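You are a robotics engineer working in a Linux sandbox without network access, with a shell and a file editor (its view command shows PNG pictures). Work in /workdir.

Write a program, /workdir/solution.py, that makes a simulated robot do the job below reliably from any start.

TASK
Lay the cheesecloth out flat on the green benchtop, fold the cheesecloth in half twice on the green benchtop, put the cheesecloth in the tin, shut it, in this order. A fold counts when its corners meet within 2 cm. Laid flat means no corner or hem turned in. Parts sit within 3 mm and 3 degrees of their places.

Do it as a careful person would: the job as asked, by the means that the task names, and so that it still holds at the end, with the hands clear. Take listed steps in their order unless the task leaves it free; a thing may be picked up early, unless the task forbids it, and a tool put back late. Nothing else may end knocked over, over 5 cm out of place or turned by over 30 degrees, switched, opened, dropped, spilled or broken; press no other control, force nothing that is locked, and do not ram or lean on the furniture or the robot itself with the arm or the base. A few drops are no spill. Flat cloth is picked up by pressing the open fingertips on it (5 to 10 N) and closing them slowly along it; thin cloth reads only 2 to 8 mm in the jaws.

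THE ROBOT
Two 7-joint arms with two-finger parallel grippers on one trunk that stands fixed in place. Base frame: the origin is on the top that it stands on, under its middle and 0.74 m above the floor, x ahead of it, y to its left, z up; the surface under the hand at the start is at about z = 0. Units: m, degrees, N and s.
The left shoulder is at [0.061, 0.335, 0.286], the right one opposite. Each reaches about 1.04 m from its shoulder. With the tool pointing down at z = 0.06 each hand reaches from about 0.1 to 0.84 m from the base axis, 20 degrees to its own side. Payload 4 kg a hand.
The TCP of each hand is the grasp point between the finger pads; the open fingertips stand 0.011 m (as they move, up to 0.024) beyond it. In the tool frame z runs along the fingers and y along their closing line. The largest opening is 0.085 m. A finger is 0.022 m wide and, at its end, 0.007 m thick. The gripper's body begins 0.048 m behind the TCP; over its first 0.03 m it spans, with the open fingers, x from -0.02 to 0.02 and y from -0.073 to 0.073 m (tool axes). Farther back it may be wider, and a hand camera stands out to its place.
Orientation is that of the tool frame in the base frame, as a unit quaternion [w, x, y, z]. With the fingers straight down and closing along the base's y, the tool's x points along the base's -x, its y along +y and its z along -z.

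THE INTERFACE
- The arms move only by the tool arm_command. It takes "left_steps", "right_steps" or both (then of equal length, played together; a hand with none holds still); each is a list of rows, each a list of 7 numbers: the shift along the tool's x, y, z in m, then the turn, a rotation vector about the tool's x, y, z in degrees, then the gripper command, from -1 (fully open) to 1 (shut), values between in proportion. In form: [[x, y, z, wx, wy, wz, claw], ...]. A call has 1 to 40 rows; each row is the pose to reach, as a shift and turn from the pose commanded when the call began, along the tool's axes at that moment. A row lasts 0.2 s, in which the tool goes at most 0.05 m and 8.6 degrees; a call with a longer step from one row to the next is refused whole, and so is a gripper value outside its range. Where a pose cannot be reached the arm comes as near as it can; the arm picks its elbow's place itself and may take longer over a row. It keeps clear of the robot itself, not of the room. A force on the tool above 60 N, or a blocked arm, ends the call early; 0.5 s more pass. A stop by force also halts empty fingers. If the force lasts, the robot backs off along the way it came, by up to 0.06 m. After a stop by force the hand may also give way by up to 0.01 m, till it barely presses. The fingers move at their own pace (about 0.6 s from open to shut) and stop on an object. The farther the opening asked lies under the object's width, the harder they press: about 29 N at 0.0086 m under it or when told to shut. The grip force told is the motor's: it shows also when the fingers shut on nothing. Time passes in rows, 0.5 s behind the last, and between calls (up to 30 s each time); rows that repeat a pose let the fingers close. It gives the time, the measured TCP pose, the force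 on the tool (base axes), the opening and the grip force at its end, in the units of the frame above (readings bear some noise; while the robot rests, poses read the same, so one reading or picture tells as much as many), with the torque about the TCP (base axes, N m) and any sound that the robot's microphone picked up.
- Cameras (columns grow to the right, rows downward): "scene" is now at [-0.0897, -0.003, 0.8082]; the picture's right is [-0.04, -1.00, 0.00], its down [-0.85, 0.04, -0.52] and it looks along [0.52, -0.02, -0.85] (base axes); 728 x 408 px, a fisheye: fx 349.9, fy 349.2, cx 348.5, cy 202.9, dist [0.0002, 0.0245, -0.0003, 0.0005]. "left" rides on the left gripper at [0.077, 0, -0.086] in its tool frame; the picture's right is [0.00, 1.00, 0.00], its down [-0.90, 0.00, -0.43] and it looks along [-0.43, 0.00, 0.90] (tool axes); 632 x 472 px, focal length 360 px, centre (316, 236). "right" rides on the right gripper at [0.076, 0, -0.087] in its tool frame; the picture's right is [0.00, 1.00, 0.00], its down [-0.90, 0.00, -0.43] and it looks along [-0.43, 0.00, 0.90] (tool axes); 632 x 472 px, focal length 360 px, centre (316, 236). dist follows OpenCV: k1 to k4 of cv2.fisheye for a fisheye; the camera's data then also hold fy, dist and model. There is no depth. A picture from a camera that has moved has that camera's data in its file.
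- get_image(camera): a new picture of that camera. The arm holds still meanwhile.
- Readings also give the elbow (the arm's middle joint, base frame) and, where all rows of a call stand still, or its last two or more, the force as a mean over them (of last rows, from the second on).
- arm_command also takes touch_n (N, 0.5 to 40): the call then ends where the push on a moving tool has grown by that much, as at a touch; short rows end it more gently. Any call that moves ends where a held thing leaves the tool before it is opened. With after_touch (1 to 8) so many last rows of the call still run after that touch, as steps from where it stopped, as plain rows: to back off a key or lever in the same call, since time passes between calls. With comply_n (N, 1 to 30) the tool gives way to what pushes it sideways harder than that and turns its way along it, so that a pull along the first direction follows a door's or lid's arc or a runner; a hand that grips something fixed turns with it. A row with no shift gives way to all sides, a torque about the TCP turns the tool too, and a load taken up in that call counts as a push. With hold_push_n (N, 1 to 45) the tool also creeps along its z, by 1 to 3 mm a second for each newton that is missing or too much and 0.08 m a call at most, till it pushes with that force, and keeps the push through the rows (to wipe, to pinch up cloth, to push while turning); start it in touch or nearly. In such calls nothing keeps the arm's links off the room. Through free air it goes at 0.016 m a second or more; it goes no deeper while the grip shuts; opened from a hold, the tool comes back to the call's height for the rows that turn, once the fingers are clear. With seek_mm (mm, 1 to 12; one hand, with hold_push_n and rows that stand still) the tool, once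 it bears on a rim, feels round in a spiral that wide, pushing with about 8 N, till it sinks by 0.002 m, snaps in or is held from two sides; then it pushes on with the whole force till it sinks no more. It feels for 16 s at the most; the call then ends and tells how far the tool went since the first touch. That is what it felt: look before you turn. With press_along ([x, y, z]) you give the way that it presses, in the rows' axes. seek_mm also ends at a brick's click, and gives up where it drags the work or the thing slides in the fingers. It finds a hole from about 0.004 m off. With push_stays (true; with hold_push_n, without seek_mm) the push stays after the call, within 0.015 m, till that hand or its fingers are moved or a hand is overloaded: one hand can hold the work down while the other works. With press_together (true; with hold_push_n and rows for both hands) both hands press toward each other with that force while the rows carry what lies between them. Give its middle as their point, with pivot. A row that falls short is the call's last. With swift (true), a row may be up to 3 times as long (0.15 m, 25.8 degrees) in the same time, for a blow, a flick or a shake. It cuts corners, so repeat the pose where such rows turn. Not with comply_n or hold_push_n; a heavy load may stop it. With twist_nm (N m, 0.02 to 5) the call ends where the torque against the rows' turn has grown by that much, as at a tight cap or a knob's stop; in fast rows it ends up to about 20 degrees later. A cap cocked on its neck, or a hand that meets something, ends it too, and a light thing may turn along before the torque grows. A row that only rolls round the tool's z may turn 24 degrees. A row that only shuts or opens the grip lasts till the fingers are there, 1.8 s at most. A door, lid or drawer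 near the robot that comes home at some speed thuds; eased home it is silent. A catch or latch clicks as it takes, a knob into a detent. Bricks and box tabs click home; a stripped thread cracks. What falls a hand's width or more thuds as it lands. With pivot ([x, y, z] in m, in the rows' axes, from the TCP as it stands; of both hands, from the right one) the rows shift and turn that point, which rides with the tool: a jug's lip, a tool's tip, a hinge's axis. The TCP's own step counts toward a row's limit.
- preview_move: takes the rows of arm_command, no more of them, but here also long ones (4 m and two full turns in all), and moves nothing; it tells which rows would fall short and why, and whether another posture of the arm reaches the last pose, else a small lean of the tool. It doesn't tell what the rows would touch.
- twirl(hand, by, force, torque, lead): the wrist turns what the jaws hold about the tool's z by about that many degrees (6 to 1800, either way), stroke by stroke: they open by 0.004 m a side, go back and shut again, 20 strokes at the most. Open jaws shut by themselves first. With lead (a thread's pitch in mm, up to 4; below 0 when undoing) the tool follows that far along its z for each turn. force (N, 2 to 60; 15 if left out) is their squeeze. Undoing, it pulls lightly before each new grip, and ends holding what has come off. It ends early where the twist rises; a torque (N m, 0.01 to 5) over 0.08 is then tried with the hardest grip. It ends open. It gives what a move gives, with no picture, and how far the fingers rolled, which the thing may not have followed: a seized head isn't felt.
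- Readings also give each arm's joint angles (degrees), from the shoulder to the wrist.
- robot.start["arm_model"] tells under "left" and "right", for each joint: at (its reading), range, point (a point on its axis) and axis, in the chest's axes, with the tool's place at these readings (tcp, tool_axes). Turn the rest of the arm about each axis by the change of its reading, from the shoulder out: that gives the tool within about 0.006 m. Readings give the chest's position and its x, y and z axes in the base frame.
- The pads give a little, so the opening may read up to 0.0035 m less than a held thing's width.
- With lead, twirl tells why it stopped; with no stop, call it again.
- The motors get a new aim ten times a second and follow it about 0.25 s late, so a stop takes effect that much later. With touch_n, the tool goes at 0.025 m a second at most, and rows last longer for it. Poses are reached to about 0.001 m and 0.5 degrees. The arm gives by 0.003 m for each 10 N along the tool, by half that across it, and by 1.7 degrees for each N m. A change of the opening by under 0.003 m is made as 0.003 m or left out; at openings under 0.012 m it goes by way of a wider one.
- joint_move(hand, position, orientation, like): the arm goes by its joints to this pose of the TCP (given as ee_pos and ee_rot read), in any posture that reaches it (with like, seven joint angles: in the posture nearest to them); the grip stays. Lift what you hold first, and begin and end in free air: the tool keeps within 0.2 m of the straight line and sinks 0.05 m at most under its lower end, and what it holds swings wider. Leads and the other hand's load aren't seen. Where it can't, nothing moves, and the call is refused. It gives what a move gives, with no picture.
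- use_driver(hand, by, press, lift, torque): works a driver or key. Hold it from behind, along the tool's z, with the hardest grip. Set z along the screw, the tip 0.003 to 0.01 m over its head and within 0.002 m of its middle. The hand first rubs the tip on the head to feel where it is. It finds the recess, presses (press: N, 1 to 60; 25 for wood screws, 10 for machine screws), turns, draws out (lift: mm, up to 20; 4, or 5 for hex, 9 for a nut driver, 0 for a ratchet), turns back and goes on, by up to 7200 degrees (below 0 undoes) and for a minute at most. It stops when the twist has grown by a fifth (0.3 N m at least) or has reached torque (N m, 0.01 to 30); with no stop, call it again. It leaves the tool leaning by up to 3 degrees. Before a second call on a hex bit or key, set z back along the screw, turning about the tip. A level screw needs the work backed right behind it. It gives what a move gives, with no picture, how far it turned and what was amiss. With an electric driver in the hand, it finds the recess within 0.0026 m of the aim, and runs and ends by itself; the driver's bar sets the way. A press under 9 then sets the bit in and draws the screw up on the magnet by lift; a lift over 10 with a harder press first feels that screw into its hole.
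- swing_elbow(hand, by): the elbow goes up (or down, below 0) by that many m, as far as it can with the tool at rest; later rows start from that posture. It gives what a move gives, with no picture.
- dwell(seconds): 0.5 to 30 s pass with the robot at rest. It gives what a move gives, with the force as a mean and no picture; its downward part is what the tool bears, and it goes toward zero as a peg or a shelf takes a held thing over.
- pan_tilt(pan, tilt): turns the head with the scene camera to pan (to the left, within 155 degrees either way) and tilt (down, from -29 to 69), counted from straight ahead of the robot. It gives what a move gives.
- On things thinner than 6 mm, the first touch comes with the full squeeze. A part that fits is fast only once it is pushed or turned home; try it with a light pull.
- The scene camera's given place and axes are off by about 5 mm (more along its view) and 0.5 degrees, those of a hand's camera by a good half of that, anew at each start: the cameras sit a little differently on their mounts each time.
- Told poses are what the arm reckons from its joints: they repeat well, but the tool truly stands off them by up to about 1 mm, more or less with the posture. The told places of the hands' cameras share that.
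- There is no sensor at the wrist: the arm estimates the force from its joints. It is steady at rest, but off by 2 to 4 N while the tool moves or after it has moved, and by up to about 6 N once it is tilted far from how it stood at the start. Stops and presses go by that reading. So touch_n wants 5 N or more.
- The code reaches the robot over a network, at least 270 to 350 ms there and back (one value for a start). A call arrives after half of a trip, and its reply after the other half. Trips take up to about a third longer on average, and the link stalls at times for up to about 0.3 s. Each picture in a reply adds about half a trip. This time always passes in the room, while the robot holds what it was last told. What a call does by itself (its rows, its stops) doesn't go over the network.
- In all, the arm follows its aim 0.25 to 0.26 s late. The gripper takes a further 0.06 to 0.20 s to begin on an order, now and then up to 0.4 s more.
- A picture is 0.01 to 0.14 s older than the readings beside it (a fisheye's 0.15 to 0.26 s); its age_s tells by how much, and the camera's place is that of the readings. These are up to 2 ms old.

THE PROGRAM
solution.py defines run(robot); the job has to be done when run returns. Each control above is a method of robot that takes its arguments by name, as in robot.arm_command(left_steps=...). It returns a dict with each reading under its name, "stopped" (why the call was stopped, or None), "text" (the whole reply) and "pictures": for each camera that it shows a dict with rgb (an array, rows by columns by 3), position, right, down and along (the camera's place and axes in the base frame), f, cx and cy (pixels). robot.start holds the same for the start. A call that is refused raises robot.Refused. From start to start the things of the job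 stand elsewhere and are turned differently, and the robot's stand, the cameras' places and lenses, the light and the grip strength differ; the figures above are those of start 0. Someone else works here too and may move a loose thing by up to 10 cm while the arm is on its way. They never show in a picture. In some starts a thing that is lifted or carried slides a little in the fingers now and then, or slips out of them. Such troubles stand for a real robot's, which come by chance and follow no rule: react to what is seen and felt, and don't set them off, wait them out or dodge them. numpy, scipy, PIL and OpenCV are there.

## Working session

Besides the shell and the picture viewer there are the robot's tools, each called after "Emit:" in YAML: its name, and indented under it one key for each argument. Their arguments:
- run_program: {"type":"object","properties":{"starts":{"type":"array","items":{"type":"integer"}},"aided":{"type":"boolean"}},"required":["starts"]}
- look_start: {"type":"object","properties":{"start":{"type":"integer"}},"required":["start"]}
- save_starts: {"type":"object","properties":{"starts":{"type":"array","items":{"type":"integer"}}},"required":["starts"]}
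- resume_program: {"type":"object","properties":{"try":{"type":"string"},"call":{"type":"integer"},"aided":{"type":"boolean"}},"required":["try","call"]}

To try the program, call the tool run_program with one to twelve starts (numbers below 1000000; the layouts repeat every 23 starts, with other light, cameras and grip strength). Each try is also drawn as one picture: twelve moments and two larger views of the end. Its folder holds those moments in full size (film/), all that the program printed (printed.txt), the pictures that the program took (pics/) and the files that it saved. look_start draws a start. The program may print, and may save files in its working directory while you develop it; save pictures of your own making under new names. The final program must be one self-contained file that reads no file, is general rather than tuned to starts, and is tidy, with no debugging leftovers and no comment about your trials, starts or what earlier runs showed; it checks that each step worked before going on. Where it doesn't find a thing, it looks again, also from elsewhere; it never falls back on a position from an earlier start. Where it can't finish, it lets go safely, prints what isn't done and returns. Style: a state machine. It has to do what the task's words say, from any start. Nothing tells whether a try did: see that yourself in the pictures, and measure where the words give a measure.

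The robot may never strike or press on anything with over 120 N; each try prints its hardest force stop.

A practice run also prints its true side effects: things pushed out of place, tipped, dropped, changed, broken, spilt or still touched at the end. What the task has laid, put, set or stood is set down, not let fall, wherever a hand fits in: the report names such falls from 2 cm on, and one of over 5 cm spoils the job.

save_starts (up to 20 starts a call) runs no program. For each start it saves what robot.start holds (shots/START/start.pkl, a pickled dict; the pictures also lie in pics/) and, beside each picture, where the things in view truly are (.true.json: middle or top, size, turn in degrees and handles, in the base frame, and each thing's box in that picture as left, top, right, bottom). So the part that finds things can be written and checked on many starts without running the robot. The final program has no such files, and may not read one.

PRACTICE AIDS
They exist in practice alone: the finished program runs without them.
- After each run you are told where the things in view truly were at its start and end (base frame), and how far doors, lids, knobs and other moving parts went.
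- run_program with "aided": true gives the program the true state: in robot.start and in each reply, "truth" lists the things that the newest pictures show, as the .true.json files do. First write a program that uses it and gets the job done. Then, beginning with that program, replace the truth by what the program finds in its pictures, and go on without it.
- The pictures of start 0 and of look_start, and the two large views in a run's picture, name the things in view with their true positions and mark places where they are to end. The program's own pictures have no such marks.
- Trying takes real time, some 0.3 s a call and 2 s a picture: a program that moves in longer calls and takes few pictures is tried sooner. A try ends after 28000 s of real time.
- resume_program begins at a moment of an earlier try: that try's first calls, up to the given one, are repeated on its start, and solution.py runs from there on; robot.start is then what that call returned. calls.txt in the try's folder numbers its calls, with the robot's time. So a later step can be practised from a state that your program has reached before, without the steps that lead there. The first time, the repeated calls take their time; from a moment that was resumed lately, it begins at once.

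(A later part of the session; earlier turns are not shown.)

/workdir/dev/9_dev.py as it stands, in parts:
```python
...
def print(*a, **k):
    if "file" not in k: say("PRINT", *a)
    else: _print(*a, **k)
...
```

```bash
cd /workdir; cat dev/lab2.py; echo ------; cat dev/variant.py; echo -----; cat dev/9_dev.py; cat dev/build.sh
```

```text
def shot(job, *cams):
    for c in cams: job.eyes.view(c)
    say("  SHOT", SPY.n, cams, "open", [round(1000 * job.arms.opening(h), 1) for h in HANDS], json.dumps(cloth_truth()))
def squeeze(job, poses, push=10, rows=8, comp=0.3):
    arms = job.arms
    job.approach(poses)
    arms.move(Leg({h: p.but(z=0.02) for h, p in poses.items()}, 0.025), Leg({h: p.but(z=0.004 - retreat(p.gap) + 0.0002 * length(p.lean)) for h, p in poses.items()}, 0.008))
    arms.send([arms.all(poses)] * 4, hold_push_n=push)
    now = arms.all(poses)
    arms.send([{h: p.but(xy=now[h].xy, gap=p.gap * (1 - s), z=now[h].z + comp * (retreat(p.gap) - retreat(p.gap * (1 - s)))) for h, p in poses.items()} for s in (*np.linspace(0, 1, rows + 1)[1:], 1.0)], hold_push_n=push)
    say("  OPENING", *["%.1f" % (1000 * arms.opening(h)) for h in poses])
def look(job):
    job.cloth = job.look_at_cloth(); job.corners = job.cloth.corners(); job.expected = job.cloth.centre, job.expected[1]
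def cost_of(poses):
    return total([strain(h, p) for h, p in poses.items()] + [crowding(*(arm_balls(h, p) for h, p in poses.items()))] if len(poses) == 2 else [strain(h, p) for h, p in poses.items()])
def centre_lift(job, gap=0.04, inset=0.012, lean=25, push=7):
    arms = job.arms; loose = job.folds[0]
    M = np.mean(sorted(job.corners, key=lambda q: q @ loose)[:2], axis=0); u = leftward(loose)
    hand, pose = job.easiest_hand(Pose(M + inset * loose, 0.0, heading(loose), gap))
    squeeze(job, {hand: pose}, push, 6)
    held = pose.but(gap=0.0, lean=(0.0, 0.0)); mid = M + 0.08 * loose
    job.carry(Leg({hand: held.but(z=0.03)}, 0.01), Leg({hand: held.but(xy=M + 0.04 * loose, z=0.15, lean=-loose * lean / 2)}, 0.02), Leg({hand: held.but(xy=mid, z=0.30, lean=-loose * lean)}, 0.02), Leg({hand: held.but(xy=mid, z=0.30, lean=-loose * lean)}, rows=3))
    shot(job, "scene", hand)
    half = CLOTH / 2 / math.sqrt(2); way = u * np.sign(u[1]) * SIDE[hand]
    steps = ((-0.05 - half, 0.29), (-0.05 - half, 0.255), (0.05 - half, 0.2), (0.0, 0.11), (half - 0.05, 0.035), (half - 0.015, 0.012))
    job.carry(*(Leg({hand: held.but(xy=mid + s * way, z=z + 0.004, lean=-loose * lean)}, 0.02) for s, z in steps))
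    job.release([hand], 0.02 * way)
    job.folds.append(way); job.expected = mid, 45.0
def middle_lift(job, gap=0.04, inset=0.016, push=7, sense=1):
    arms = job.arms; c = job.corners; mids = (c + np.roll(c, 1, axis=0)) / 2; centre = c.mean(axis=0)
    ends = {h: max(mids, key=lambda q: SIDE[h] * (q - centre) @ direction(job.place.yaw + 90)) for h in HANDS}
    v = unit(ends["left"] - ends["right"]); u = -leftward(v) * sense
    poses = {h: easiest(h, Pose(ends[h] - SIDE[h] * inset * v, 0.0, heading(v), gap), 180)[1] for h in HANDS}
    squeeze(job, poses, push, 6)
    at = lambda s, z, out=0.0: {h: p.but(xy=p.xy + s * u + SIDE[h] * out * v, z=z, gap=0.0) for h, p in poses.items()}
    job.carry(Leg(at(0, 0.03), 0.01), Leg(at(0, 0.16), 0.02), Leg(at(-0.04, 0.215), 0.02), Leg(at(-0.13, 0.215), 0.02), Leg(at(-0.13, 0.215), rows=2))
    shot(job, "scene")
    job.carry(*(Leg(at(s, z), 0.02) for s, z in ((-0.125, 0.185), (-0.02, 0.135), (0.04, 0.065), (0.075, 0.02), (0.085, 0.009))))
    job.release(list(HANDS), 0.025 * u)
    job.folds.append(-u); job.expected = centre, heading(u)
def end_grips(job, d, lean):
    loose = job.folds[0]
    for side, (a, b) in enumerate(sides(job.corners)):
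        if length(b - a) > 0.26: continue
        u = leftward(unit(b - a)); far = job.corners[(side + 3) % 4], job.corners[(side + 2) % 4]
        for hands in itertools.permutations(HANDS):
            outs = {hands[0]: unit(a - b), hands[1]: unit(b - a)}; tips = dict(zip(hands, (a, b)))
            ins = {h: unit(u - outs[h]) for h in HANDS}
            for yaws in itertools.product(*(yaw_choices(h, tips[h], heading(ins[h]), 180) for h in HANDS)):
                yield u, outs, ins, dict(zip(hands, far)), {h: Pose(tips[h] + d * ins[h], 0.0, y, 0.08, -ins[h] * lean) for h, y in zip(HANDS, yaws)}
def s_lay(job, d=0.022, lean=18):
    arms = job.arms; options = []; drop = CLOTH - 0.02; w = direction(job.place.yaw); end = job.place.centre - 0.12 * w
    for u, outs, ins, far, poses in end_grips(job, d, lean):
        turn = wrap(heading(w) - heading(u)); mid = np.mean([p.xy for p in poses.values()], axis=0)
        def at(xy, z, t, poses=poses, mid=mid):
            R = np.column_stack([direction(t), direction(t + 90)])
            return {h: Pose(xy + 0.96 * R @ (p.xy - mid), z, p.yaw + t, 0.0, R @ p.lean) for h, p in poses.items()}
        path = [at(mid + 0.01 * u, 0.03, 0), at(mid + 0.1 * u, 0.17, 0), at(mid + 0.19 * u, 0.3, 0), at(mid + 0.19 * u, drop + 0.045, 0), at(end, drop + 0.045, turn / 2)]
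        path += [at(end + s * w, z, turn) for s, z in ((-0.04, drop + 0.04), (-0.035, drop + 0.016), (0.08, drop - 0.034), (0.225, 0.125), (0.19, 0.118), (0.05, 0.011))]
        options.append((cost_of(poses) + max(map(cost_of, path)), poses, path, at, turn, [round(cost_of(q), 1) for q in [poses] + path]))
    for o in options: say("  OPT", o[-1])
    cost, poses, path, at, turn, _ = min(options, key=lambda o: (o[0], sum(c == math.inf for c in o[-1]))); say("  PLAN", cost)
    squeeze(job, poses)
    job.carry(*(Leg(q, 0.025) for q in path[:6])); shot(job, "scene")
    job.carry(*(Leg(q, 0.025) for q in path[6:-1])); shot(job, "scene", "left")
    c = np.array(cloth_truth()["own_corners"]); free = c[np.argsort(c[:, 2])[:2], :2].mean(axis=0)
    side = np.sign((free - end) @ leftward(w)); goal = free - side * leftward(w) * CLOTH / 4 + (d * 0.707 - 0.004) * w
    top = end + 0.19 * w
    job.carry(Leg(at(top + 0.6 * (goal - top), 0.06, turn), 0.02), Leg(at(top + 0.95 * (goal - top), 0.022, turn), 0.02), Leg(at(goal, 0.012, turn), 0.007)); shot(job, "scene", "left")
    job.release(list(HANDS), 0 * w)
    job.folds = [side * leftward(w), -w]; job.expected = goal + 0.07 * w, heading(w)
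def over(job, d=0.022, lean=18, arrive=36, twist=90, short=0.03):
    options = []
    for u, outs, ins, far, poses in end_grips(job, d, lean):
        goals = {}
        for h, p in poses.items():
            sense = np.sign(wrap(heading(outs[h]) - heading(u))); t = direction(heading(ins[h]) + sense * twist)
            goals[h] = Pose(far[h] - short * u - 0.02 * outs[h], 0.024, p.yaw + sense * twist, 0.0, t * arrive)
        path = [{h: between(poses[h], goals[h], s).but(z=z) for h in HANDS} for s, z in ((0.02, 0.025), (0.2, 0.08), (0.5, 0.15), (0.8, 0.08), (0.97, 0.035), (1, 0.024))]
        options.append((cost_of(poses) + max(map(cost_of, path)), poses, path, u, [round(cost_of(q), 1) for q in [poses] + path]))
    for o in options: say("  OPT", o[-1])
    cost, poses, path, u, _ = min(options, key=lambda o: (o[0], sum(c == math.inf for c in o[-1]))); say("  PLAN", cost)
    squeeze(job, poses)
    job.carry(*(Leg(q, 0.02) for q in path)); shot(job, "scene", "left", "right")
    job.release(list(HANDS), 0 * u, 0.0, 0.07)
    job.folds.append(u); job.expected = job.corners.mean(axis=0) + 0.087 * u, heading(u)
def begin(robot, run, folds):
    job = setup(robot, run); job.eyes.boxes_moved = lambda v: False
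    if folds: job.folds = [next(f for f in (pickle.load(open(f, "rb"))["folds"] for f in sorted(__import__("glob").glob("/workdir/runs/%s/c*.pkl" % run))) if len(f) == 1)[0]]; job.expected = job.place.centre + 0.087 * job.folds[0], job.place.yaw
    look(job); return job
def level_plough(job, hand, p, push=22, rounds=2, dh=0.0021, rows=8, late=0.001, close_push=None, cap=8, start_err=0.0, comp=0.8):
    arms = job.arms; way = direction(p.inward); g0 = p.pose.gap
    tilt = lambda gap, dh=dh: min(cap, math.degrees(math.asin(dh / (gap + 0.007))))
    base = np.array(p.pose.lean); pose = p.pose.but(lean=base - (tilt(g0) + start_err) * way)
    job.approach({hand: pose})
    arms.move(Leg({hand: pose.but(z=0.02)}, 0.025), Leg({hand: pose.but(z=0.003 - retreat(g0) + 0.0002 * length(base))}, 0.008))
    log = []
    def note(): log.append("t%.2f z%.1f f%.0f q%.2f" % (-arms.pose[hand].lean @ way, 1000 * arms.pose[hand].z, arms.reading[hand + "_force"][2], np.array(arms.reading[hand + "_ft_torque"][:2]) @ leftward(way)))
    note(); before = arms.pose[hand]
    arms.send([arms.all([hand])] * 5, hold_push_n=push); note()
    for _ in range(rounds):
        now = arms.pose[hand]; give = (now.lean - before.lean) @ way; before = now
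        arms.send([{hand: now.but(lean=now.lean + give * way)}] * 2, hold_push_n=push); note()
    now = arms.pose[hand]; path = []
    for share in (*np.linspace(0, 1, rows + 1)[1:], 1.0):
        gap = g0 * (1 - share)
        path.append({hand: now.shifted((p.anchor - pose.xy) * share, gap=gap, lean=now.lean - (tilt(gap, dh + late * min(1, 2 * share)) - tilt(g0)) * way, z=now.z + comp * (retreat(g0) - retreat(gap)))})
    _, stopped = arms.send(path, hold_push_n=close_push or push); note()
    say("  LEVEL", " | ".join(log), stopped or "")
    return pose, base
def try_pinch(job, side, share, bite=0.045, margin=0.009, **kw):
    global HEM_MARGIN
    arms = job.arms; a, b = job.corners[side], job.corners[(side + 1) % 4]; u = leftward(unit(b - a)); HEM_MARGIN = margin
    if (a - b) @ job.folds[0] < 0: a, b = b, a
    edge = a + share * (b - a)
    options = [(p.cost + length(edge - SHOULDER[h][:2]), h, p) for h in HANDS for p in pinches_at(h, edge + bite * u, heading(u), bite, tilt=0) if p.cost < 0.8 and fingers_fit(p, job.eyes)]
    HEM_MARGIN = 0.006
    if not options: return
    _, hand, p = min(options, key=lambda o: o[0]); say("  SPOT", side, share, hand, kw)
    pose, base = level_plough(job, hand, p, **kw)
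    low = arms.pose[hand].but(lean=base)
    arms.move(Leg({hand: low.shifted(0.005 * u, z=0.02)}, 0.01), Leg({hand: low.shifted(0.02 * u, z=0.045)}, 0.012), within=1.0)
    job.eyes.view(hand); say("  OPENING %.1f" % (1000 * arms.opening(hand)))
    say("  PEEK", SPY.n, hand, json.dumps(dict(anchor=_r(p.anchor, 4), inward=p.inward, gap=p.pose.gap, opening=arms.opening(hand), folds=len(job.folds))), json.dumps(cloth_truth()))
    arms.move(Leg({hand: low.shifted(-0.01 * u, z=0.012)}, 0.015), Leg({hand: pose.but(z=0.005, lean=base)}, rows=4), {hand: pose.but(z=0.05, lean=base)}, within=1.0)
def short_sides(job): return [k for k, (a, b) in enumerate(sides(job.corners)) if length(b - a) < 0.26]
def fold2(job, bite=0.045, share=0.47, short=0.042, aside=0.004, height=0.1, sweep=0.045, slide=0.0, rest=0.011, margin=0.009, **kw):
    global HEM_MARGIN
    arms = job.arms
    SECOND.bite, SECOND.tilt, SECOND.short, SECOND.aside, SECOND.height, SECOND.shares, SECOND.rest = bite, 0, short, aside, height, (share,), rest
    HEM_MARGIN = margin; fold = second_fold(job.corners, job.folds[0], job.eyes)[1]; HEM_MARGIN = 0.006
    if fold.cost == math.inf: return job.start_over()
    (hand, p), = fold.pinches.items(); u = fold.across
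    draw_cloth(job.cloth, "cloth", [(hand, p)]); say("  PINCH", [(hand, _r(p.anchor), round(p.inward), round(p.pose.yaw), _r(p.pose.lean, 0), round(p.cost, 2), False)])
    pose, base = level_plough(job, hand, p, **{"rounds": 0, **kw})
    low = arms.pose[hand].but(lean=base)
    arms.move(Leg({hand: low.shifted(0.005 * u, z=0.02)}, 0.01), Leg({hand: low.shifted(0.02 * u, z=0.045)}, 0.012), within=1.0)
    job.eyes.view(hand); say("  OPENING %.1f" % (1000 * arms.opening(hand)))
    say("  PEEK", SPY.n, hand, json.dumps(dict(anchor=_r(p.anchor, 4), inward=p.inward, gap=p.pose.gap, opening=arms.opening(hand), folds=len(job.folds))), json.dumps(cloth_truth()))
    top, goal = fold.tops[hand], fold.goals[hand]
    job.carry(Leg({hand: top}, 0.02), *(Leg({hand: between(top, goal, s).but(z=z + 0.0002 * length(goal.lean))}, step) for s, z, step in ((0.6, 0.48 * height, 0.02), (0.94, rest + 0.012, 0.02), (1.0, rest, 0.007))))
    job.release([hand], sweep * u, slide * u)
    job.folds.append(u); job.expected, job.ironings = (fold.outline.mean(axis=0), heading(u)), 2
    return job.inspect
def stow2(job, d=0.024, flip=30, push=10):
    arms, eyes = job.arms, job.eyes
    corner = max(job.corners, key=lambda q: q @ sum(job.folds)); inward = unit(job.corners.mean(axis=0) - corner); half = CLOTH / 2 / math.sqrt(2); options = []
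    steps = ((0.01 - half, 0.30, 1), (0.01 - half, 0.24, 1), (0.05 - half, 0.17, 1), (0.0, 0.095, .7), (half - d - 0.015, 0.03, .2), (half - d, 0.009, 0))
    for hand, k, lean in itertools.product(HANDS, range(4), (flip, flip / 2)):
        way = direction(eyes.tin.yaw + 45 + 90 * k); turn = wrap(heading(-way) - heading(inward))
        for p in pinches_at(hand, corner + d * inward, heading(inward) + 90, WIDE - HEM_MARGIN, top_only=True):
            if p.cost < 1 and fingers_fit(p, eyes) and length(eyes.tin.centre - SHOULDER[hand][:2]) < 0.75:
                path = [eased(hand, Pose(eyes.tin.centre + ahead * way, z, p.pose.yaw + turn, 0.0, -way * lean * f)) for ahead, z, f in steps]
                options.append((total([p.cost, max(c for c, _ in path)]) + abs(turn) / 1000 + (flip - lean) / 30, hand, p, [q for _, q in path], way, lean))
    if not options: return job.start_over()
    cost, hand, p, path, way, flip = min(options, key=lambda o: o[0]); say("  PLAN", cost, flip)
    draw_cloth(job.cloth, "cloth", [(hand, p)])
    squeeze(job, {hand: p.pose}, push)
    held = arms.pose[hand].but(lean=np.array(p.pose.lean))
    arms.move(Leg({hand: held.shifted(0.005 * inward, z=0.02)}, 0.01), Leg({hand: held.shifted(0.02 * inward, z=0.045)}, 0.012), within=1.0)
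    job.eyes.view(hand); say("  PEEK", SPY.n, hand, json.dumps(dict(anchor=_r(p.anchor, 4), inward=p.inward, gap=p.pose.gap, opening=arms.opening(hand), folds=len(job.folds))), json.dumps(cloth_truth()))
    job.carry(Leg({hand: eased(hand, held.shifted(0.05 * inward, z=0.15, lean=inward * flip * 0.7))[1]}, 0.02), Leg({hand: eased(hand, held.shifted(0.12 * inward, z=path[0].z, lean=inward * flip))[1]}, 0.02),
              Leg({hand: path[0]}, 0.025, arc=True), Leg({hand: path[0]}, rows=3))
    job.carry(*(Leg({hand: q}, 0.015) for q in path[1:]))
    job.release([hand], 0 * way, 0 * way, 0.07)
    return job.check_tin
def stow3(job, bite=0.04, share=0.5, margin=0.009, comb=True, **kw):
    global HEM_MARGIN
    arms, eyes = job.arms, job.eyes; loose, u0 = job.folds
    a, b = sorted(sorted(job.corners, key=lambda q: q @ u0)[:2], key=lambda q: -q @ loose)
    u = leftward(unit(b - a)); u = u * np.sign(u @ u0); edge = a + share * (b - a); drop = CLOTH / 2 - bite; end = CLOTH / 4 - bite + 0.012; options = []
    steps = ((-0.15, drop + 0.085), (-0.15, drop + 0.03), (-0.115, drop + 0.025), (-0.04, drop - 0.01), (end - 0.035, 0.08), (end - 0.005, 0.035), (end, 0.012))
    HEM_MARGIN = margin
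    for hand, k in itertools.product(HANDS, range(4)):
        way = direction(eyes.tin.yaw + 90 * k); turn = wrap(heading(-way) - heading(u)); aside = (edge - (a + b) / 2) @ leftward(u) * leftward(-way)
        for p in pinches_at(hand, edge + bite * u, heading(u), bite, tilt=0):
            if p.cost < 1 and fingers_fit(p, eyes):
                path = [eased(hand, Pose(eyes.tin.centre + aside + ahead * way, z, p.pose.yaw + turn, 0.0), z < 0.05) for ahead, z in steps]
                options.append((total([p.cost, max(c for c, _ in path)]) + abs(turn) / 500, hand, p, [q for _, q in path], way))
    HEM_MARGIN = 0.006
    if not options: return job.start_over()
    cost, hand, p, path, way = min(options, key=lambda o: o[0]); say("  PLAN", cost)
    pose, base = level_plough(job, hand, p, **{"rounds": 0, "dh": 0.003, "late": 0, "push": 16, **kw}); draw_cloth(job.cloth, "cloth", [(hand, p)])
    held = arms.pose[hand].but(lean=base)
    arms.move(Leg({hand: held.but(z=0.02)}, 0.01), Leg({hand: held.shifted(0.01 * u, z=0.06)}, 0.015), within=1.0); say("  OPENING %.1f" % (1000 * arms.opening(hand)))
    job.carry(Leg({hand: eased(hand, held.shifted(0.06 * u, z=path[0].z, lean=(0.0, 0.0)), False)[1]}, 0.02), Leg({hand: path[0]}, 0.025, arc=True), Leg({hand: path[0]}, rows=2))
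    job.eyes.view(hand); say("  PEEK", SPY.n, hand, json.dumps(dict(anchor=_r(p.anchor, 4), inward=p.inward, gap=p.pose.gap, opening=arms.opening(hand), folds=len(job.folds))), json.dumps(cloth_truth()))
    job.carry(*(Leg({hand: q}, 0.015) for q in path[1:]))
    job.release([hand], 0.015 * way, 0 * way, 0.07)
    return job.check_tin
def precurl(job, bite=0.031, spot=0.25):
    """Crease both side hems in the far half, then lay the cloth again turned over."""
    arms, place = job.arms, job.place; w = direction(place.yaw); c = job.corners
    order = sorted(c, key=lambda q: q @ w); near = {h: max(order[:2], key=lambda q: SIDE[h] * q @ leftward(w)) for h in HANDS}; far = {h: max(order[2:], key=lambda q: SIDE[h] * q @ leftward(w)) for h in HANDS}
    v = unit(near["left"] - near["right"]); w = -leftward(v)
    pinches = {h: min(pinches_at(h, far[h] + spot * (near[h] - far[h]) - SIDE[h] * bite * v, heading(-SIDE[h] * v), bite), key=lambda p: p.cost) for h in HANDS}
    job.pinch(pinches)
    arms.move(Leg(arms.all(z=0.006), 0.01)); opened = {h: pinches[h].pose.but(z=0.004) for h in HANDS}
    arms.move(Leg(opened, rows=4), {h: p.but(z=0.05) for h, p in opened.items()})
    best = min((hem_grip(dict(zip(HANDS, pair)), place, True) for pair in itertools.product(*(pinches_at(h, near[h] + BITE * w - SIDE[h] * 0.018 * v, heading(w)) for h in HANDS))), key=lambda o: o[0])
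    say("  PLAN", best[0])
    job.pinch(best[1][0]); job.lay(best[1][1]); job.expected = place.centre, place.yaw
------
exec(open("/workdir/dev/lab2.py").read(), globals())
def experiment(robot):
    job = begin(robot, "077_start20", 0)
    precurl(job); look(job)
    job.fold_once(); look(job)
    say("STATE fold_again"); fold2(job, bite=0.03, short=0.022, sweep=0.02, slide=0.01); look(job)
    say("STATE stow"); stow3(job); job.check_tin()
-----


# ================================================================ development only
import os, time, traceback, json, pickle
_log = open("log.txt", "w")
def say(*a): print(*a, file=_log, flush=True)
def _r(a, n=3): return np.round(np.asarray(a, float), n).tolist()
def claim(name):
    for i in range(1000):
        try: os.mkdir('/tmp/claim_%s_%d' % (name, i)); return i
        except FileExistsError: pass
class Spy:
    def __init__(s, robot): s.r = robot; s.start = robot.start; s.Refused = robot.Refused; s.truth = {}; s.t = 0; s.n = 0; s.keep(robot.start)
    def keep(s, r):
        s.t = r.get("t", s.t)
        for a in r.get("truth", []) or []: s.truth[a["name"]] = a
    def __getattr__(s, name):
        def call(**k):
            try: r = getattr(s.r, name)(**k)
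            except s.Refused as e: say("    REFUSED", name, k.get("hand"), e); raise
            s.keep(r); s.n += 1
            if name == "arm_command":
                hs = [h for h in HANDS if h + "_steps" in k]
                say("    #%d t=%.1f rows=%d" % (s.n, r["t"], len(k[hs[0] + "_steps"])), {a: b for a, b in k.items() if "steps" not in a} or "", (r["stopped"] or "")[:70],
                    *[(h[0], _r(r[h + "_ee_pos"]), _r(r[h + "_force"], 0), r[h + "_opening"], [round(r[h + "_joint angles"][q]) for q in (0, 1, 2)]) for h in hs], *[l[:200] for l in r["text"].split("\n") if "out of reach" in l or "short" in l])
            else: say("    #%d" % s.n, name, {a: _r(b) if isinstance(b, list) else b for a, b in k.items()})
            return r
        return call
def cloth_truth():
    c = SPY.truth.get("cheesecloth")
    return c and {k: c.get(k) for k in ("own_corners", "lies_open", "top_z")}
def wrap_method(cls, name, before=None, after=None):
    old = getattr(cls, name)
    def new(self, *a, **k):
        if before: before(self, *a, **k)
        r = old(self, *a, **k)
        if after: after(self, r, *a, **k)
        return r
    new.__name__ = name; setattr(cls, name, new)
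_shots = [0]
def draw_cloth(cloth, tag, marks=()):
    im = np.exp(np.dstack([cloth.seen.light + cloth.seen.not_red - cloth.seen.not_blue, cloth.seen.light + cloth.seen.not_red + 0.27, cloth.seen.light])) * 90
    im = np.ascontiguousarray(np.uint8(np.clip(im * cloth.seen.valid[..., None], 0, 255))); g = cloth.grid
    pt = lambda p: tuple(map(int, g.cells(p)))
    for t in cloth.tips()[:8]: cv2.circle(im, pt(t.xy), int(4 + 8 * max(0, t.merit)), (0, 255, 255), 1)
    c = cloth_truth()
    for p in (c["own_corners"] if c else []): cv2.drawMarker(im, pt(p[:2]), (0, 0, 255), cv2.MARKER_CROSS, 9, 1)
    for h, p in marks:
        d = direction(p.inward) * p.pose.gap / 2; cv2.line(im, pt(p.pose.xy - d), pt(p.pose.xy + d), (255, 0, 0) if h == "left" else (255, 255, 0), 3)
    im = np.ascontiguousarray(im[::-1, ::-1].transpose(1, 0, 2)); k = (len(im) - 560) // 2
    cv2.imwrite("v%02d_%s.png" % (_shots[0], tag), im[k:-k, k:-k] if k > 0 else im)
def describe(cloth):
    try:
        q = cloth.corners()
        say("  SHAPE area %.4f whole %s sides %s blunt %s wavy %.4f creases %d corners %s" % (cloth.area, cloth.whole, _r([length(b - a) for a, b in sides(q)], 4), _r(cloth.blunting(q)), cloth.waviness(q), len(cloth.creases(0.006)), _r(q)))
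    except Exception as e: say("  SHAPE area %.4f" % cloth.area, e)
    say("  TRUE", json.dumps(cloth_truth()))
def after_look(job, cloth):
    _shots[0] += 1
    if cloth:
        describe(cloth); draw_cloth(cloth, "cloth")
        pickle.dump(dict(outline=cloth.outline, truth=cloth_truth(), bench=job.eyes.bench, tin=vars(job.eyes.tin), lid=vars(job.eyes.lid), place=vars(job.place), folds=job.folds,
                         origin=cloth.grid.origin, step=cloth.grid.step, values=np.float16(cloth.seen.values), valid=cloth.seen.valid), open("c%02d.pkl" % _shots[0], "wb"))
def after_measure(eyes, r, box, is_lid, hand):
    b = r[0]; t = SPY.truth.get("blue tin lid" if is_lid else "tin")
    say("  BOX", "lid" if is_lid else "tin", hand, _r(b.centre, 4), "z %.4f tilt %.2f" % (b.z, b.tilt()), t and ("err", _r((b.centre - t["centre"][:2]) * 1000, 1), round(wrap(b.yaw - t["yaw"], 90), 2), "true", t["centre"], t.get("tilt")))
def after_tin(job, r):
    _shots[0] += 1
    if job.cloth: describe(job.cloth); draw_cloth(job.cloth, "tin")
for _n in Job.VISITS: wrap_method(Job, _n, before=lambda job, _n=_n: say("STATE", _n, "t=%.1f" % SPY.t, "real=%.0f" % (time.time() - T0)))
wrap_method(Job, "look_at_cloth", after=after_look)
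wrap_method(Job, "check_tin", after=after_tin)
wrap_method(Job, "pinch", before=lambda job, p, *a: (draw_cloth(job.cloth, "cloth", p.items()), say("  PINCH", [(h, _r(x.anchor), round(x.inward), round(x.pose.yaw), _r(x.pose.lean, 0), round(x.cost, 2), x.top_only) for h, x in p.items()])))
wrap_method(Job, "release", before=lambda job, *a: say("  HELD", json.dumps(cloth_truth())))
wrap_method(Job, "make_room", after=lambda job, r: say("  PLACE", job.place, "bench", _r(job.eyes.bench), "mount", {h: _r(m, 4) for h, m in job.eyes.mount.items()}, "lid", job.eyes.lid, SPY.truth.get("green benchtop")))
wrap_method(Eyes, "measure", after=after_measure)
_print = print
def print(*a, **k):
    if "file" not in k: say("PRINT", *a)
    else: _print(*a, **k)
def run(robot):
    global SPY, T0
    SPY, T0 = Spy(robot), time.time()
    exec(open("/workdir/dev/variant.py").read(), globals())
    try: globals().get("experiment", lambda r: Job(r).run())(SPY)
    except Exception: say("CRASH", traceback.format_exc())
    say("END t=%.1f real=%.0f" % (SPY.t, time.time() - T0), json.dumps(cloth_truth()), SPY.truth.get("blue tin lid"), SPY.truth.get("tin"))
def setup(robot, run):
    """A job as it stood in that earlier try, from its log."""
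    text = open("/workdir/runs/%s/log.txt" % run).read(); line = [l for l in text.split("\n") if "PLACE" in l][-1]
    job = Job(robot); e = job.eyes; array = np.array
    job.place = eval(re.search(r"Workplace\(.*?run_up=[\d.]+\)", line).group(0)); e.bench = np.array(eval(re.search(r"bench (\[\[.*?\]\])", line).group(1)))
    e.mount = {h: np.array(m) for h, m in eval(re.search(r"mount (\{.*?\})", line).group(1)).items()}; e.hand = list(e.mount)[0]
    e.lid = eval(re.search(r"lid (Box\(.*?slope=.*?\)\))", line).group(1))
    t = [a for a in json.load(open("/workdir/shots/%d/pics/000_scene.true.json" % (int(run.split("start")[1]) % 23)))["things"] if a["name"] == "tin"][0]
    e.tin = Box(np.array(t["centre"][:2]), t["yaw"], TIN, TIN_RIM); job.expected = job.place.centre, job.place.yaw
    return job
def _vary(name, **choices):
    """Before each visit of that state, set these globals to the next of their choices."""
    count = [0]
    def before(job, *a):
        k = _k + count[0]; count[0] += 1; kw = {}
        for key, values in choices.items():
            kw[key] = values[k % len(values)]; k //= len(values)
        flat = {}
        for key, value in kw.items(): flat.update(value if isinstance(value, dict) else {key: value})
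        for key, value in flat.items():
            if key in globals(): globals()[key] = value
            else: setattr({"fold_once": FIRST, "fold_again": SECOND, "stow": STOWING}[name], key, value)
        say("  VARY", name, flat)
    wrap_method(Job, name, before=before)
def stop_at(*names, real=900):
    def before(job, *a, _n=None):
        if _n in names or time.time() - T0 > real: raise Stuck("enough")
    for n in Job.VISITS: wrap_method(Job, n, before=lambda job, _n=n: before(job, _n=_n))
wrap_method(Job, "pat", after=lambda job, *a: say("  PATTED", json.dumps(cloth_truth())))
wrap_method(Job, "release", after=lambda job, *a: say("  RELEASED", json.dumps(cloth_truth())))
wrap_method(Job, "pinch", after=lambda job, r, p, *a: say("  OPENING", *["%.1f" % (1000 * job.arms.opening(h)) for h in p]))
def extra_view(job):
    """A second picture from over the closed side, for the checks."""
    if job.folds and job.cloth and job.cloth.area < 0.075:
        first = SPY.n
        with suppress(Setback):
            job.eyes.look_down(job.cloth.centre - 0.11 * unit(sum(job.folds)), 0.40, heading(job.folds[-1]) + (0 if len(job.folds) == 1 else 45), 180.0)
            say("  PAIR", first, SPY.n, json.dumps([_r(f) for f in job.folds]), json.dumps(cloth_truth()))
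#!/bin/bash
cd /workdir; if [ "$1" = final ]; then cat src/[1-4]_*.py > solution.py; else cat src/[1-4]_*.py dev/9_dev.py > solution.py; fi; python3 -m py_compile solution.py && wc -l solution.py
```

```bash
cd /workdir; ls runs | grep -E "^07[24]"; cat dev/tr.py dev/f2.py dev/fd.py; grep -nE "STATE|PRINT|BOX|PLACE|stopp|force" runs/072_start3/log.txt | cut -c1-330 | head -30
```

```text
072_start0
072_start1
072_start11
072_start13
072_start14
072_start16
072_start17
072_start3
072_start4
072_start6
072_start8
072_start9
074_start0
074_start1
074_start11
074_start12
074_start14
074_start17
074_start2
074_start20
074_start4
074_start5
074_start7
074_start9
import sys,glob,re,json,numpy as np
# tr.py RUN [starts]: trace of the corner errors through folds, pats and stow
def C(l):
    t=json.JSONDecoder().raw_decode(l[l.index('{'):])[0]; return np.array(t['own_corners'])*1000, t['lies_open']
def show(l):
    c,o=C(l); sp=max(np.linalg.norm(a-b) for a in c for b in c)
    if sp<110: 
        m=c.mean(0); m[2]=0; return 'K%d/%d%s'%(sp,max(np.linalg.norm((a-b)[:2]) for a in c for b in c),str(np.round(c-m).astype(int).tolist()).replace(' ','') if FULL else '')
    ps=min((((0,1),(2,3)),((0,3),(1,2))),key=lambda ps:sum(np.linalg.norm(c[a]-c[b]) for a,b in ps))
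    if max(np.linalg.norm(c[a]-c[b]) for a,b in ps)<100: return 'p'+','.join('%d'%np.linalg.norm(c[a]-c[b]) for a,b in ps)
    return '%d%%'%(o*100)
FULL='-f' in sys.argv; sel=[a for a in sys.argv[2:] if a!='-f']
for d in sorted(glob.glob('/workdir/runs/%s_*'%sys.argv[1]), key=lambda s:int(s.split('start')[-1])):
    if sel and d.split('start')[-1] not in sel: continue
    out=[]; st=''; L=open(d+'/log.txt').read().split('\n')
    for i,l in enumerate(L):
        if l.startswith('STATE'):
            n=l.split()[1]
            if n!='inspect': st=n; out+=[] if n in('survey','make_room') else [{'spread':'s','fold_once':'\n    F1','fold_again':'F2','check_tin':'tin'}.get(n,n)]
        elif l.startswith('  VARY'): out.append('{'+re.search(r"'tag': '(\w+)'",l).group(1)+'}' if "'tag'" in l else '')
        elif l.startswith('  TRUE') and 'null' not in l:
            m=re.search(r'creases (\d+)',L[i-1]); out.append('['+show(l)+(' c'+m.group(1) if m and st not in('spread','make_room','unfold') else '')+']')
        elif l.startswith(('  HELD','  RELEASED')) and st in('stow',): out.append(l[2].lower()+':'+show(l))
        elif l.startswith('  PATTED'): out.append(show(l))
        elif l.startswith('  OPENING') and st in('fold_once','fold_again','stow'): out.append('o'+','.join(l.split()[1:]))
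        elif l.startswith('PRINT') and 'enough' not in l: out.append('<'+l[6:].strip()[:60].replace('the fingers closed on nothing','empty').replace('the load slipped out of the fingers','slip')+'>')
        elif l.startswith('CRASH'): out.append('CRASH '+' '.join(L[i+1:i+14])[-400:])
        elif l.startswith('END'): out.append(l.split()[1]+' END '+show(l))
    print(d.split('start')[-1]+':',' '.join(out))
import sys,glob,re,json,numpy as np
# f2.py RUN...: second folds: slide of the lower corners at each moment, the carried corners (ahead, toward the closed edge, z)
def C(l): return np.array(json.JSONDecoder().raw_decode(l[l.index('{"own'):])[0]['own_corners'])*1000
rows=[]
for d in sorted(sum([glob.glob('/workdir/runs/%s_*'%r) for r in sys.argv[1:]],[]), key=lambda s:(s.split('_start')[0],int(s.split('start')[-1]))):
    L=open(d+'/log.txt').read().split('\n')
    for i,l in enumerate(L):
        if l.startswith('STATE fold_again'):
            j=next((k for k in range(i+1,len(L)) if L[k].startswith('STATE')),len(L)); blk=L[i:j]
            P=[x for x in blk if 'PINCH' in x]; H=[x for x in blk if x.startswith('  HELD')]; K=[x for x in blk if x.startswith('  PEEK')]
            T=[x for x in L[j:j+14] if x.startswith('  TRUE')]; S=[x for x in L[j:j+14] if x.startswith('  SHAPE')]
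            V=[re.search(r"'tag': '(\w+)'",x).group(1) for x in L[i-1:i+2] if 'VARY' in x]
            if not(P and H and T): rows.append((V,d.split('/')[-1].replace('start',''),[x for x in blk if 'PRINT' in x])); continue
            b=C([x for x in L[:i] if x.startswith('  TRUE')][-1]); h=C(H[0]); r=C(T[0]); p=eval(P[0][7:])[0]
            u=np.array([np.cos(np.radians(p[2])),np.sin(np.radians(p[2]))]); a=np.array(p[1])*1000; v=np.array([-u[1],u[0]]); v*=np.sign(v@(a-b[:,:2].mean(0)))
            o=np.argsort(b[:,:2]@u); near=sorted(o[:2],key=lambda k:b[k,2]); tg=list(o[2:]); f=lambda e:'%d,%d'%(e[:2]@u,e[:2]@v)
            s='%s o%s slid %s'%(p[0][0],[x for x in blk if 'OPENING' in x][-1].split()[1],'/'.join('%d'%((c[tg].mean(0)-b[tg].mean(0))[:2]@u) for c in ([C(K[0])] if K else [])+[h,r]))
            s+=' held '+' '.join('%s,z%d'%(f(h[k]-h[tg].mean(0)),h[k,2]) for k in near)+' -> '+' '.join('%s,z%d'%(f(r[k]-r[tg].mean(0)),r[k,2]) for k in near)
            D=r[:,None]-r[None]; s+=' K%d/%d'%(np.linalg.norm(D,axis=2).max(),np.linalg.norm(D[...,:2],axis=2).max())
            m=re.search(r'creases (\d+)',S[0]); s+=' c'+(m.group(1) if m else '?')
            rows.append((V,d.split('/')[-1].replace('start',''),s))
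for V,n,s in sorted(rows,key=lambda r:r[0]): print(*V,n,s)
import sys,glob,re,json,numpy as np
# fd.py RUN...: per fold and hand: error of the carried corners (ahead, outward, z) held / released, and how far the lower corners slid
def C(l): return np.array(json.JSONDecoder().raw_decode(l[l.index('{'):])[0]['own_corners'])*1000
for d in sorted(sum([glob.glob('/workdir/runs/%s_*'%r) for r in sys.argv[1:]],[]), key=lambda s:(s.split('_start')[0],int(s.split('start')[-1]))):
    L=open(d+'/log.txt').read().split('\n')
    for i,l in enumerate(L):
        if l.startswith('STATE fold_'):
            j=next((k for k in range(i+1,len(L)) if L[k].startswith('STATE')),len(L)); blk=L[i:j]
            P=[x for x in blk if 'PINCH' in x]; H=[x for x in blk if x.startswith('  HELD')]; R=[x for x in blk if x.startswith('  RELEASED')]
            if not(P and H and R): continue
            b=C([x for x in L[:i] if x.startswith(('  TRUE','  PATTED'))][-1]); h=C(H[0]); r=C(R[0]); P=eval(P[0][7:]); hp=[k for k,x in enumerate(blk) if 'hold_push_n' in x]
            op=[float(v)/1000 for v in [x for x in blk if 'OPENING' in x][0].split()[1:]]; out=[]; V=[re.search(r"'tag': '(\w+)'",x).group(1) for x in L[i-1:i+2] if 'VARY' in x]
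            T=[x for x in L[j:j+14] if x.startswith('  TRUE')]; r=C(T[0]) if T else r
            u=np.array([np.cos(np.radians(P[0][2])),np.sin(np.radians(P[0][2]))]); mid=np.mean([p[1] for p in P],axis=0)*1000
            for p,o in zip(P,op):
                a=np.array(p[1])*1000; v=np.array([-u[1],u[0]]); v*=np.sign(v@(a-mid)) if len(P)>1 else np.sign(v@(b[:,:2].mean(0)-a)); s='%s l%d o%.1f'%(p[0][0],np.dot(p[4],v),1000*float(o))
                near=[k for k in range(4) if np.linalg.norm(b[k,:2]-a)<130]; tg=[k for k in range(4) if np.linalg.norm(b[k,:2]-a-300*u)<140]
                if near and tg:
                    f=lambda e:'%d,%d'%(e[:2]@u,e[:2]@v)
                    s+=' slid(%s)'%f(r[tg].mean(0)-b[tg].mean(0))
                    for k in sorted(near,key=lambda k:b[k,2]): s+=' [was %s z%d held %s z%d -> %s z%d]'%(f(b[k]-np.append(a,0)),b[k,2],f(h[k]-b[tg].mean(0)),h[k,2],f(r[k]-r[tg].mean(0)),r[k,2])
                out.append(s)
            print(d.split('/')[-1].replace('start',''),l.split()[1][5:],P[0][2],*V,' | '.join(out))
1:STATE survey t=0.0 real=0
16:  BOX tin left [0.6255, 0.396] z 0.0468 tilt 0.00 ('err', [0.5, 0.0], -0.04, 'true', [0.625, 0.396, 0.023], 0)
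17:STATE make_room t=36.7 real=29
20:  BOX lid left [0.1931, -0.0983] z 0.0110 tilt 0.00 ('err', [0.1, -0.3], 0.29, 'true', [0.193, -0.098, 0.022], 0)
25:PRINT make_room: the knob is not between the fingers
28:STATE survey t=58.0 real=47
36:  BOX tin left [0.6251, 0.396] z 0.0471 tilt 0.00 ('err', [0.1, 0.0], -0.02, 'true', [0.625, 0.396, 0.023], 0)
37:STATE make_room t=73.7 real=60
40:  BOX lid left [0.1689, -0.1724] z 0.0110 tilt 0.00 ('err', [-0.1, -0.4], 0.53, 'true', [0.169, -0.172, 0.022], 0)
45:    #36 t=99.0 rows=24  stopped in row 9 (left hand): the arm was blocked (hand on something o ('l', [0.105, -0.171, 0.06], [1.0, 1.0, 0.0], 0.0357, [55, 86, -97])
46:PRINT make_room: a move was stopped: stopped in row 9 (left hand): the arm was blocked (hand on something outside); the commanded pose is now the measured one
48:    #38 t=101.9 rows=1 {'touch_n': 14} stopped in row 1 (left hand): the force on the tool changed by as much ('l', [0.107, -0.169, 0.047], [1.0, 2.0, -1.0], 0.0363, [54, 86, -94])
51:STATE survey t=104.7 real=85
61:  BOX tin left [0.6251, 0.3962] z 0.0470 tilt 0.00 ('err', [0.1, 0.2], 0.02, 'true', [0.625, 0.396, 0.023], 0)
62:STATE make_room t=125.3 real=104
66:  BOX lid left [0.1102, -0.1642] z 0.0110 tilt 0.00 ('err', [0.2, -0.2], 0.28, 'true', [0.11, -0.164, 0.022], 0)
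71:    #57 t=153.9 rows=21  stopped in row 6 (left hand): the held thing left the tool; the comman ('l', [0.006, -0.158, 0.056], [-0.0, -2.0, 0.0], 0.0, [58, 80, -90])
72:PRINT make_room: the load slipped out of the fingers
75:STATE survey t=157.8 real=132
85:  BOX tin left [0.6255, 0.396] z 0.0471 tilt 0.00 ('err', [0.5, -0.0], -0.01, 'true', [0.625, 0.396, 0.023], 0)
86:STATE make_room t=179.0 real=150
90:  BOX lid left [0.1111, -0.1643] z 0.0110 tilt 0.00 ('err', [0.1, -0.3], -0.24, 'true', [0.111, -0.164, 0.022], 0)
95:    #76 t=208.1 rows=21  stopped in row 6 (left hand): the held thing left the tool; the comman ('l', [0.004, -0.156, 0.053], [1.0, -1.0, 2.0], 0.0, [59, 81, -90])
96:PRINT make_room: the load slipped out of the fingers
99:STATE survey t=212.1 real=180
109:  BOX tin left [0.6256, 0.3962] z 0.0468 tilt 0.00 ('err', [0.6, 0.2], -0.03, 'true', [0.625, 0.396, 0.023], 0)
110:STATE make_room t=235.7 real=201
114:  BOX lid left [0.1086, -0.1627] z 0.0110 tilt 0.00 ('err', [-0.4, -0.7], -0.02, 'true', [0.109, -0.162, 0.022], 0)
119:    #95 t=264.1 rows=21  stopped in row 6 (left hand): the held thing left the tool; the comman ('l', [0.003, -0.155, 0.056], [-0.0, -0.0, -0.0], 0.0, [59, 80, -90])
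120:PRINT make_room: the load slipped out of the fingers
```

```bash
cd /workdir; for r in 074_start7 074_start20; do echo $r; grep -nE "STATE|PRINT|BOX tin|VARY" runs/$r/log.txt | cut -c1-200 | grep -B3 -A0 "BOX tin" | head -40; done
```

```text
074_start7
1:STATE survey t=0.0 real=0
18:  BOX tin left [0.3077, 0.3095] z 0.0524 tilt 0.00 ('err', [0.7, -0.5], 0.25, 'true', [0.307, 0.31, 0.023], 0)
074_start20
1:STATE survey t=0.0 real=0
18:  BOX tin left [0.3668, 0.3147] z 0.0490 tilt 0.00 ('err', [1.8, -0.3], -0.58, 'true', [0.365, 0.315, 0.023], 0)
--
129:  VARY stow {'tag': 'Dn', 'shares': (0.45,), 'bite': 0.04, 'STOW_SIDE': 0, 'STOW_FLIP': False, 'push': 7, 'tilt': 1.5, 'rock': 4}
130:STATE stow t=221.1 real=425
144:STATE check_tin t=248.7 real=505
147:  BOX tin left [0.3669, 0.3143] z 0.0490 tilt 0.00 ('err', [1.9, -0.7], -0.5, 'true', [0.365, 0.315, 0.023], 0)
```

```bash
cd /workdir; for r in 074_start7 074_start20; do echo $r; grep -E "^END" runs/$r/log.txt | cut -c1-900; grep -E "PLACE" runs/$r/log.txt | cut -c1-300; python3 - <<E
import re
for l in open('runs/$r/log.txt'):
    if l.startswith('STATE'): st=l.strip()
    m=re.findall(r"\('([lr])', \[(.*?)\], \[(.*?)\]",l)
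    for h,p,f in m:
        f=eval(f)
        if abs(f[0])+abs(f[1])>9: print(st,l[:230].strip())
E
done
```

```text
074_start7
END t=673.7 real=1305 {"own_corners": [[0.497, -0.206, 0.001], [0.152, -0.171, 0.001], [0.178, 0.184, 0.001], [0.516, 0.127, 0.001]], "lies_open": 0.97, "top_z": 0.01} {'name': 'blue tin lid', 'centre': [0.338, -0.433, 0.022], 'size': [0.248, 0.248, 0.043], 'yaw': -90.0, 'tilt': 0, 'foot_top_z': [0.0, 0.043]} {'name': 'tin', 'centre': [0.316, 0.331, 0.023], 'size': [0.244, 0.244, 0.045], 'yaw': 171.0, 'tilt': 0, 'foot_top_z': [0.0, 0.045]}
  PLACE Workplace(centre=array([ 0.34, -0.04]), yaw=0.0, run_up=0.4) bench [[-0.163, -0.704], [0.533, -0.708], [0.53, 0.604], [-0.155, 0.608]] mount {'left': [-0.0006, 0.0009, 0.0017, -0.0025, -0.0023, 0.0005]} lid Box(centre=array([ 0.33797955, -0.4330512 ]), yaw=-0.31830870147231954, size=0.248, z
STATE fold_once t=216.0 real=361 #84 t=229.0 rows=4 {'hold_push_n': 14}  ('l', [0.502, 0.124, 0.023], [-3.0, 2.0, 14.0], 0.034, [31, 46, 11]) ('r', [0.504, -0.189, 0.024], [-5.0, -6.0, 14.0], 0.0336, [13, 45, -6])
074_start20
END t=605.5 real=1337 {"own_corners": [[0.516, 0.085, 0.031], [0.379, -0.179, 0.009], [0.29, -0.104, 0.018], [0.536, 0.095, 0.016]], "lies_open": 0.38, "top_z": 0.041} {'name': 'blue tin lid', 'centre': [0.378, -0.471, 0.022], 'size': [0.248, 0.248, 0.043], 'yaw': 28.0, 'tilt': 0, 'foot_top_z': [0.0, 0.043]} {'name': 'tin', 'centre': [0.387, 0.286, 0.023], 'size': [0.244, 0.244, 0.045], 'yaw': -83.0, 'tilt': 0, 'foot_top_z': [0.0, 0.045]}
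  PLACE Workplace(centre=array([ 0.415, -0.06 ]), yaw=0.0, run_up=0.43) bench [[-0.072, -0.708], [0.63, -0.708], [0.633, 0.6], [-0.072, 0.6]] mount {'left': [0.0016, -0.0031, 0.0014, -0.0025, 0.0027, 0.0008]} lid Box(centre=array([ 0.37800002, -0.47999999]), yaw=np.float64(25.0), size=0.248, z=0.011
STATE spread t=369.2 real=841 #145 t=381.6 rows=5 {'hold_push_n': 14}  ('l', [0.288, -0.075, 0.026], [-7.0, -5.0, 12.0], 0.0032, [65, 38, 3]) ('r', [0.371, -0.204, 0.026], [-6.0, -7.0, 14.0], 0.0016, [4, 37, -4])
STATE spread t=369.2 real=841 #145 t=381.6 rows=5 {'hold_push_n': 14}  ('l', [0.288, -0.075, 0.026], [-7.0, -5.0, 12.0], 0.0032, [65, 38, 3]) ('r', [0.371, -0.204, 0.026], [-6.0, -7.0, 14.0], 0.0016, [4, 37, -4])
```

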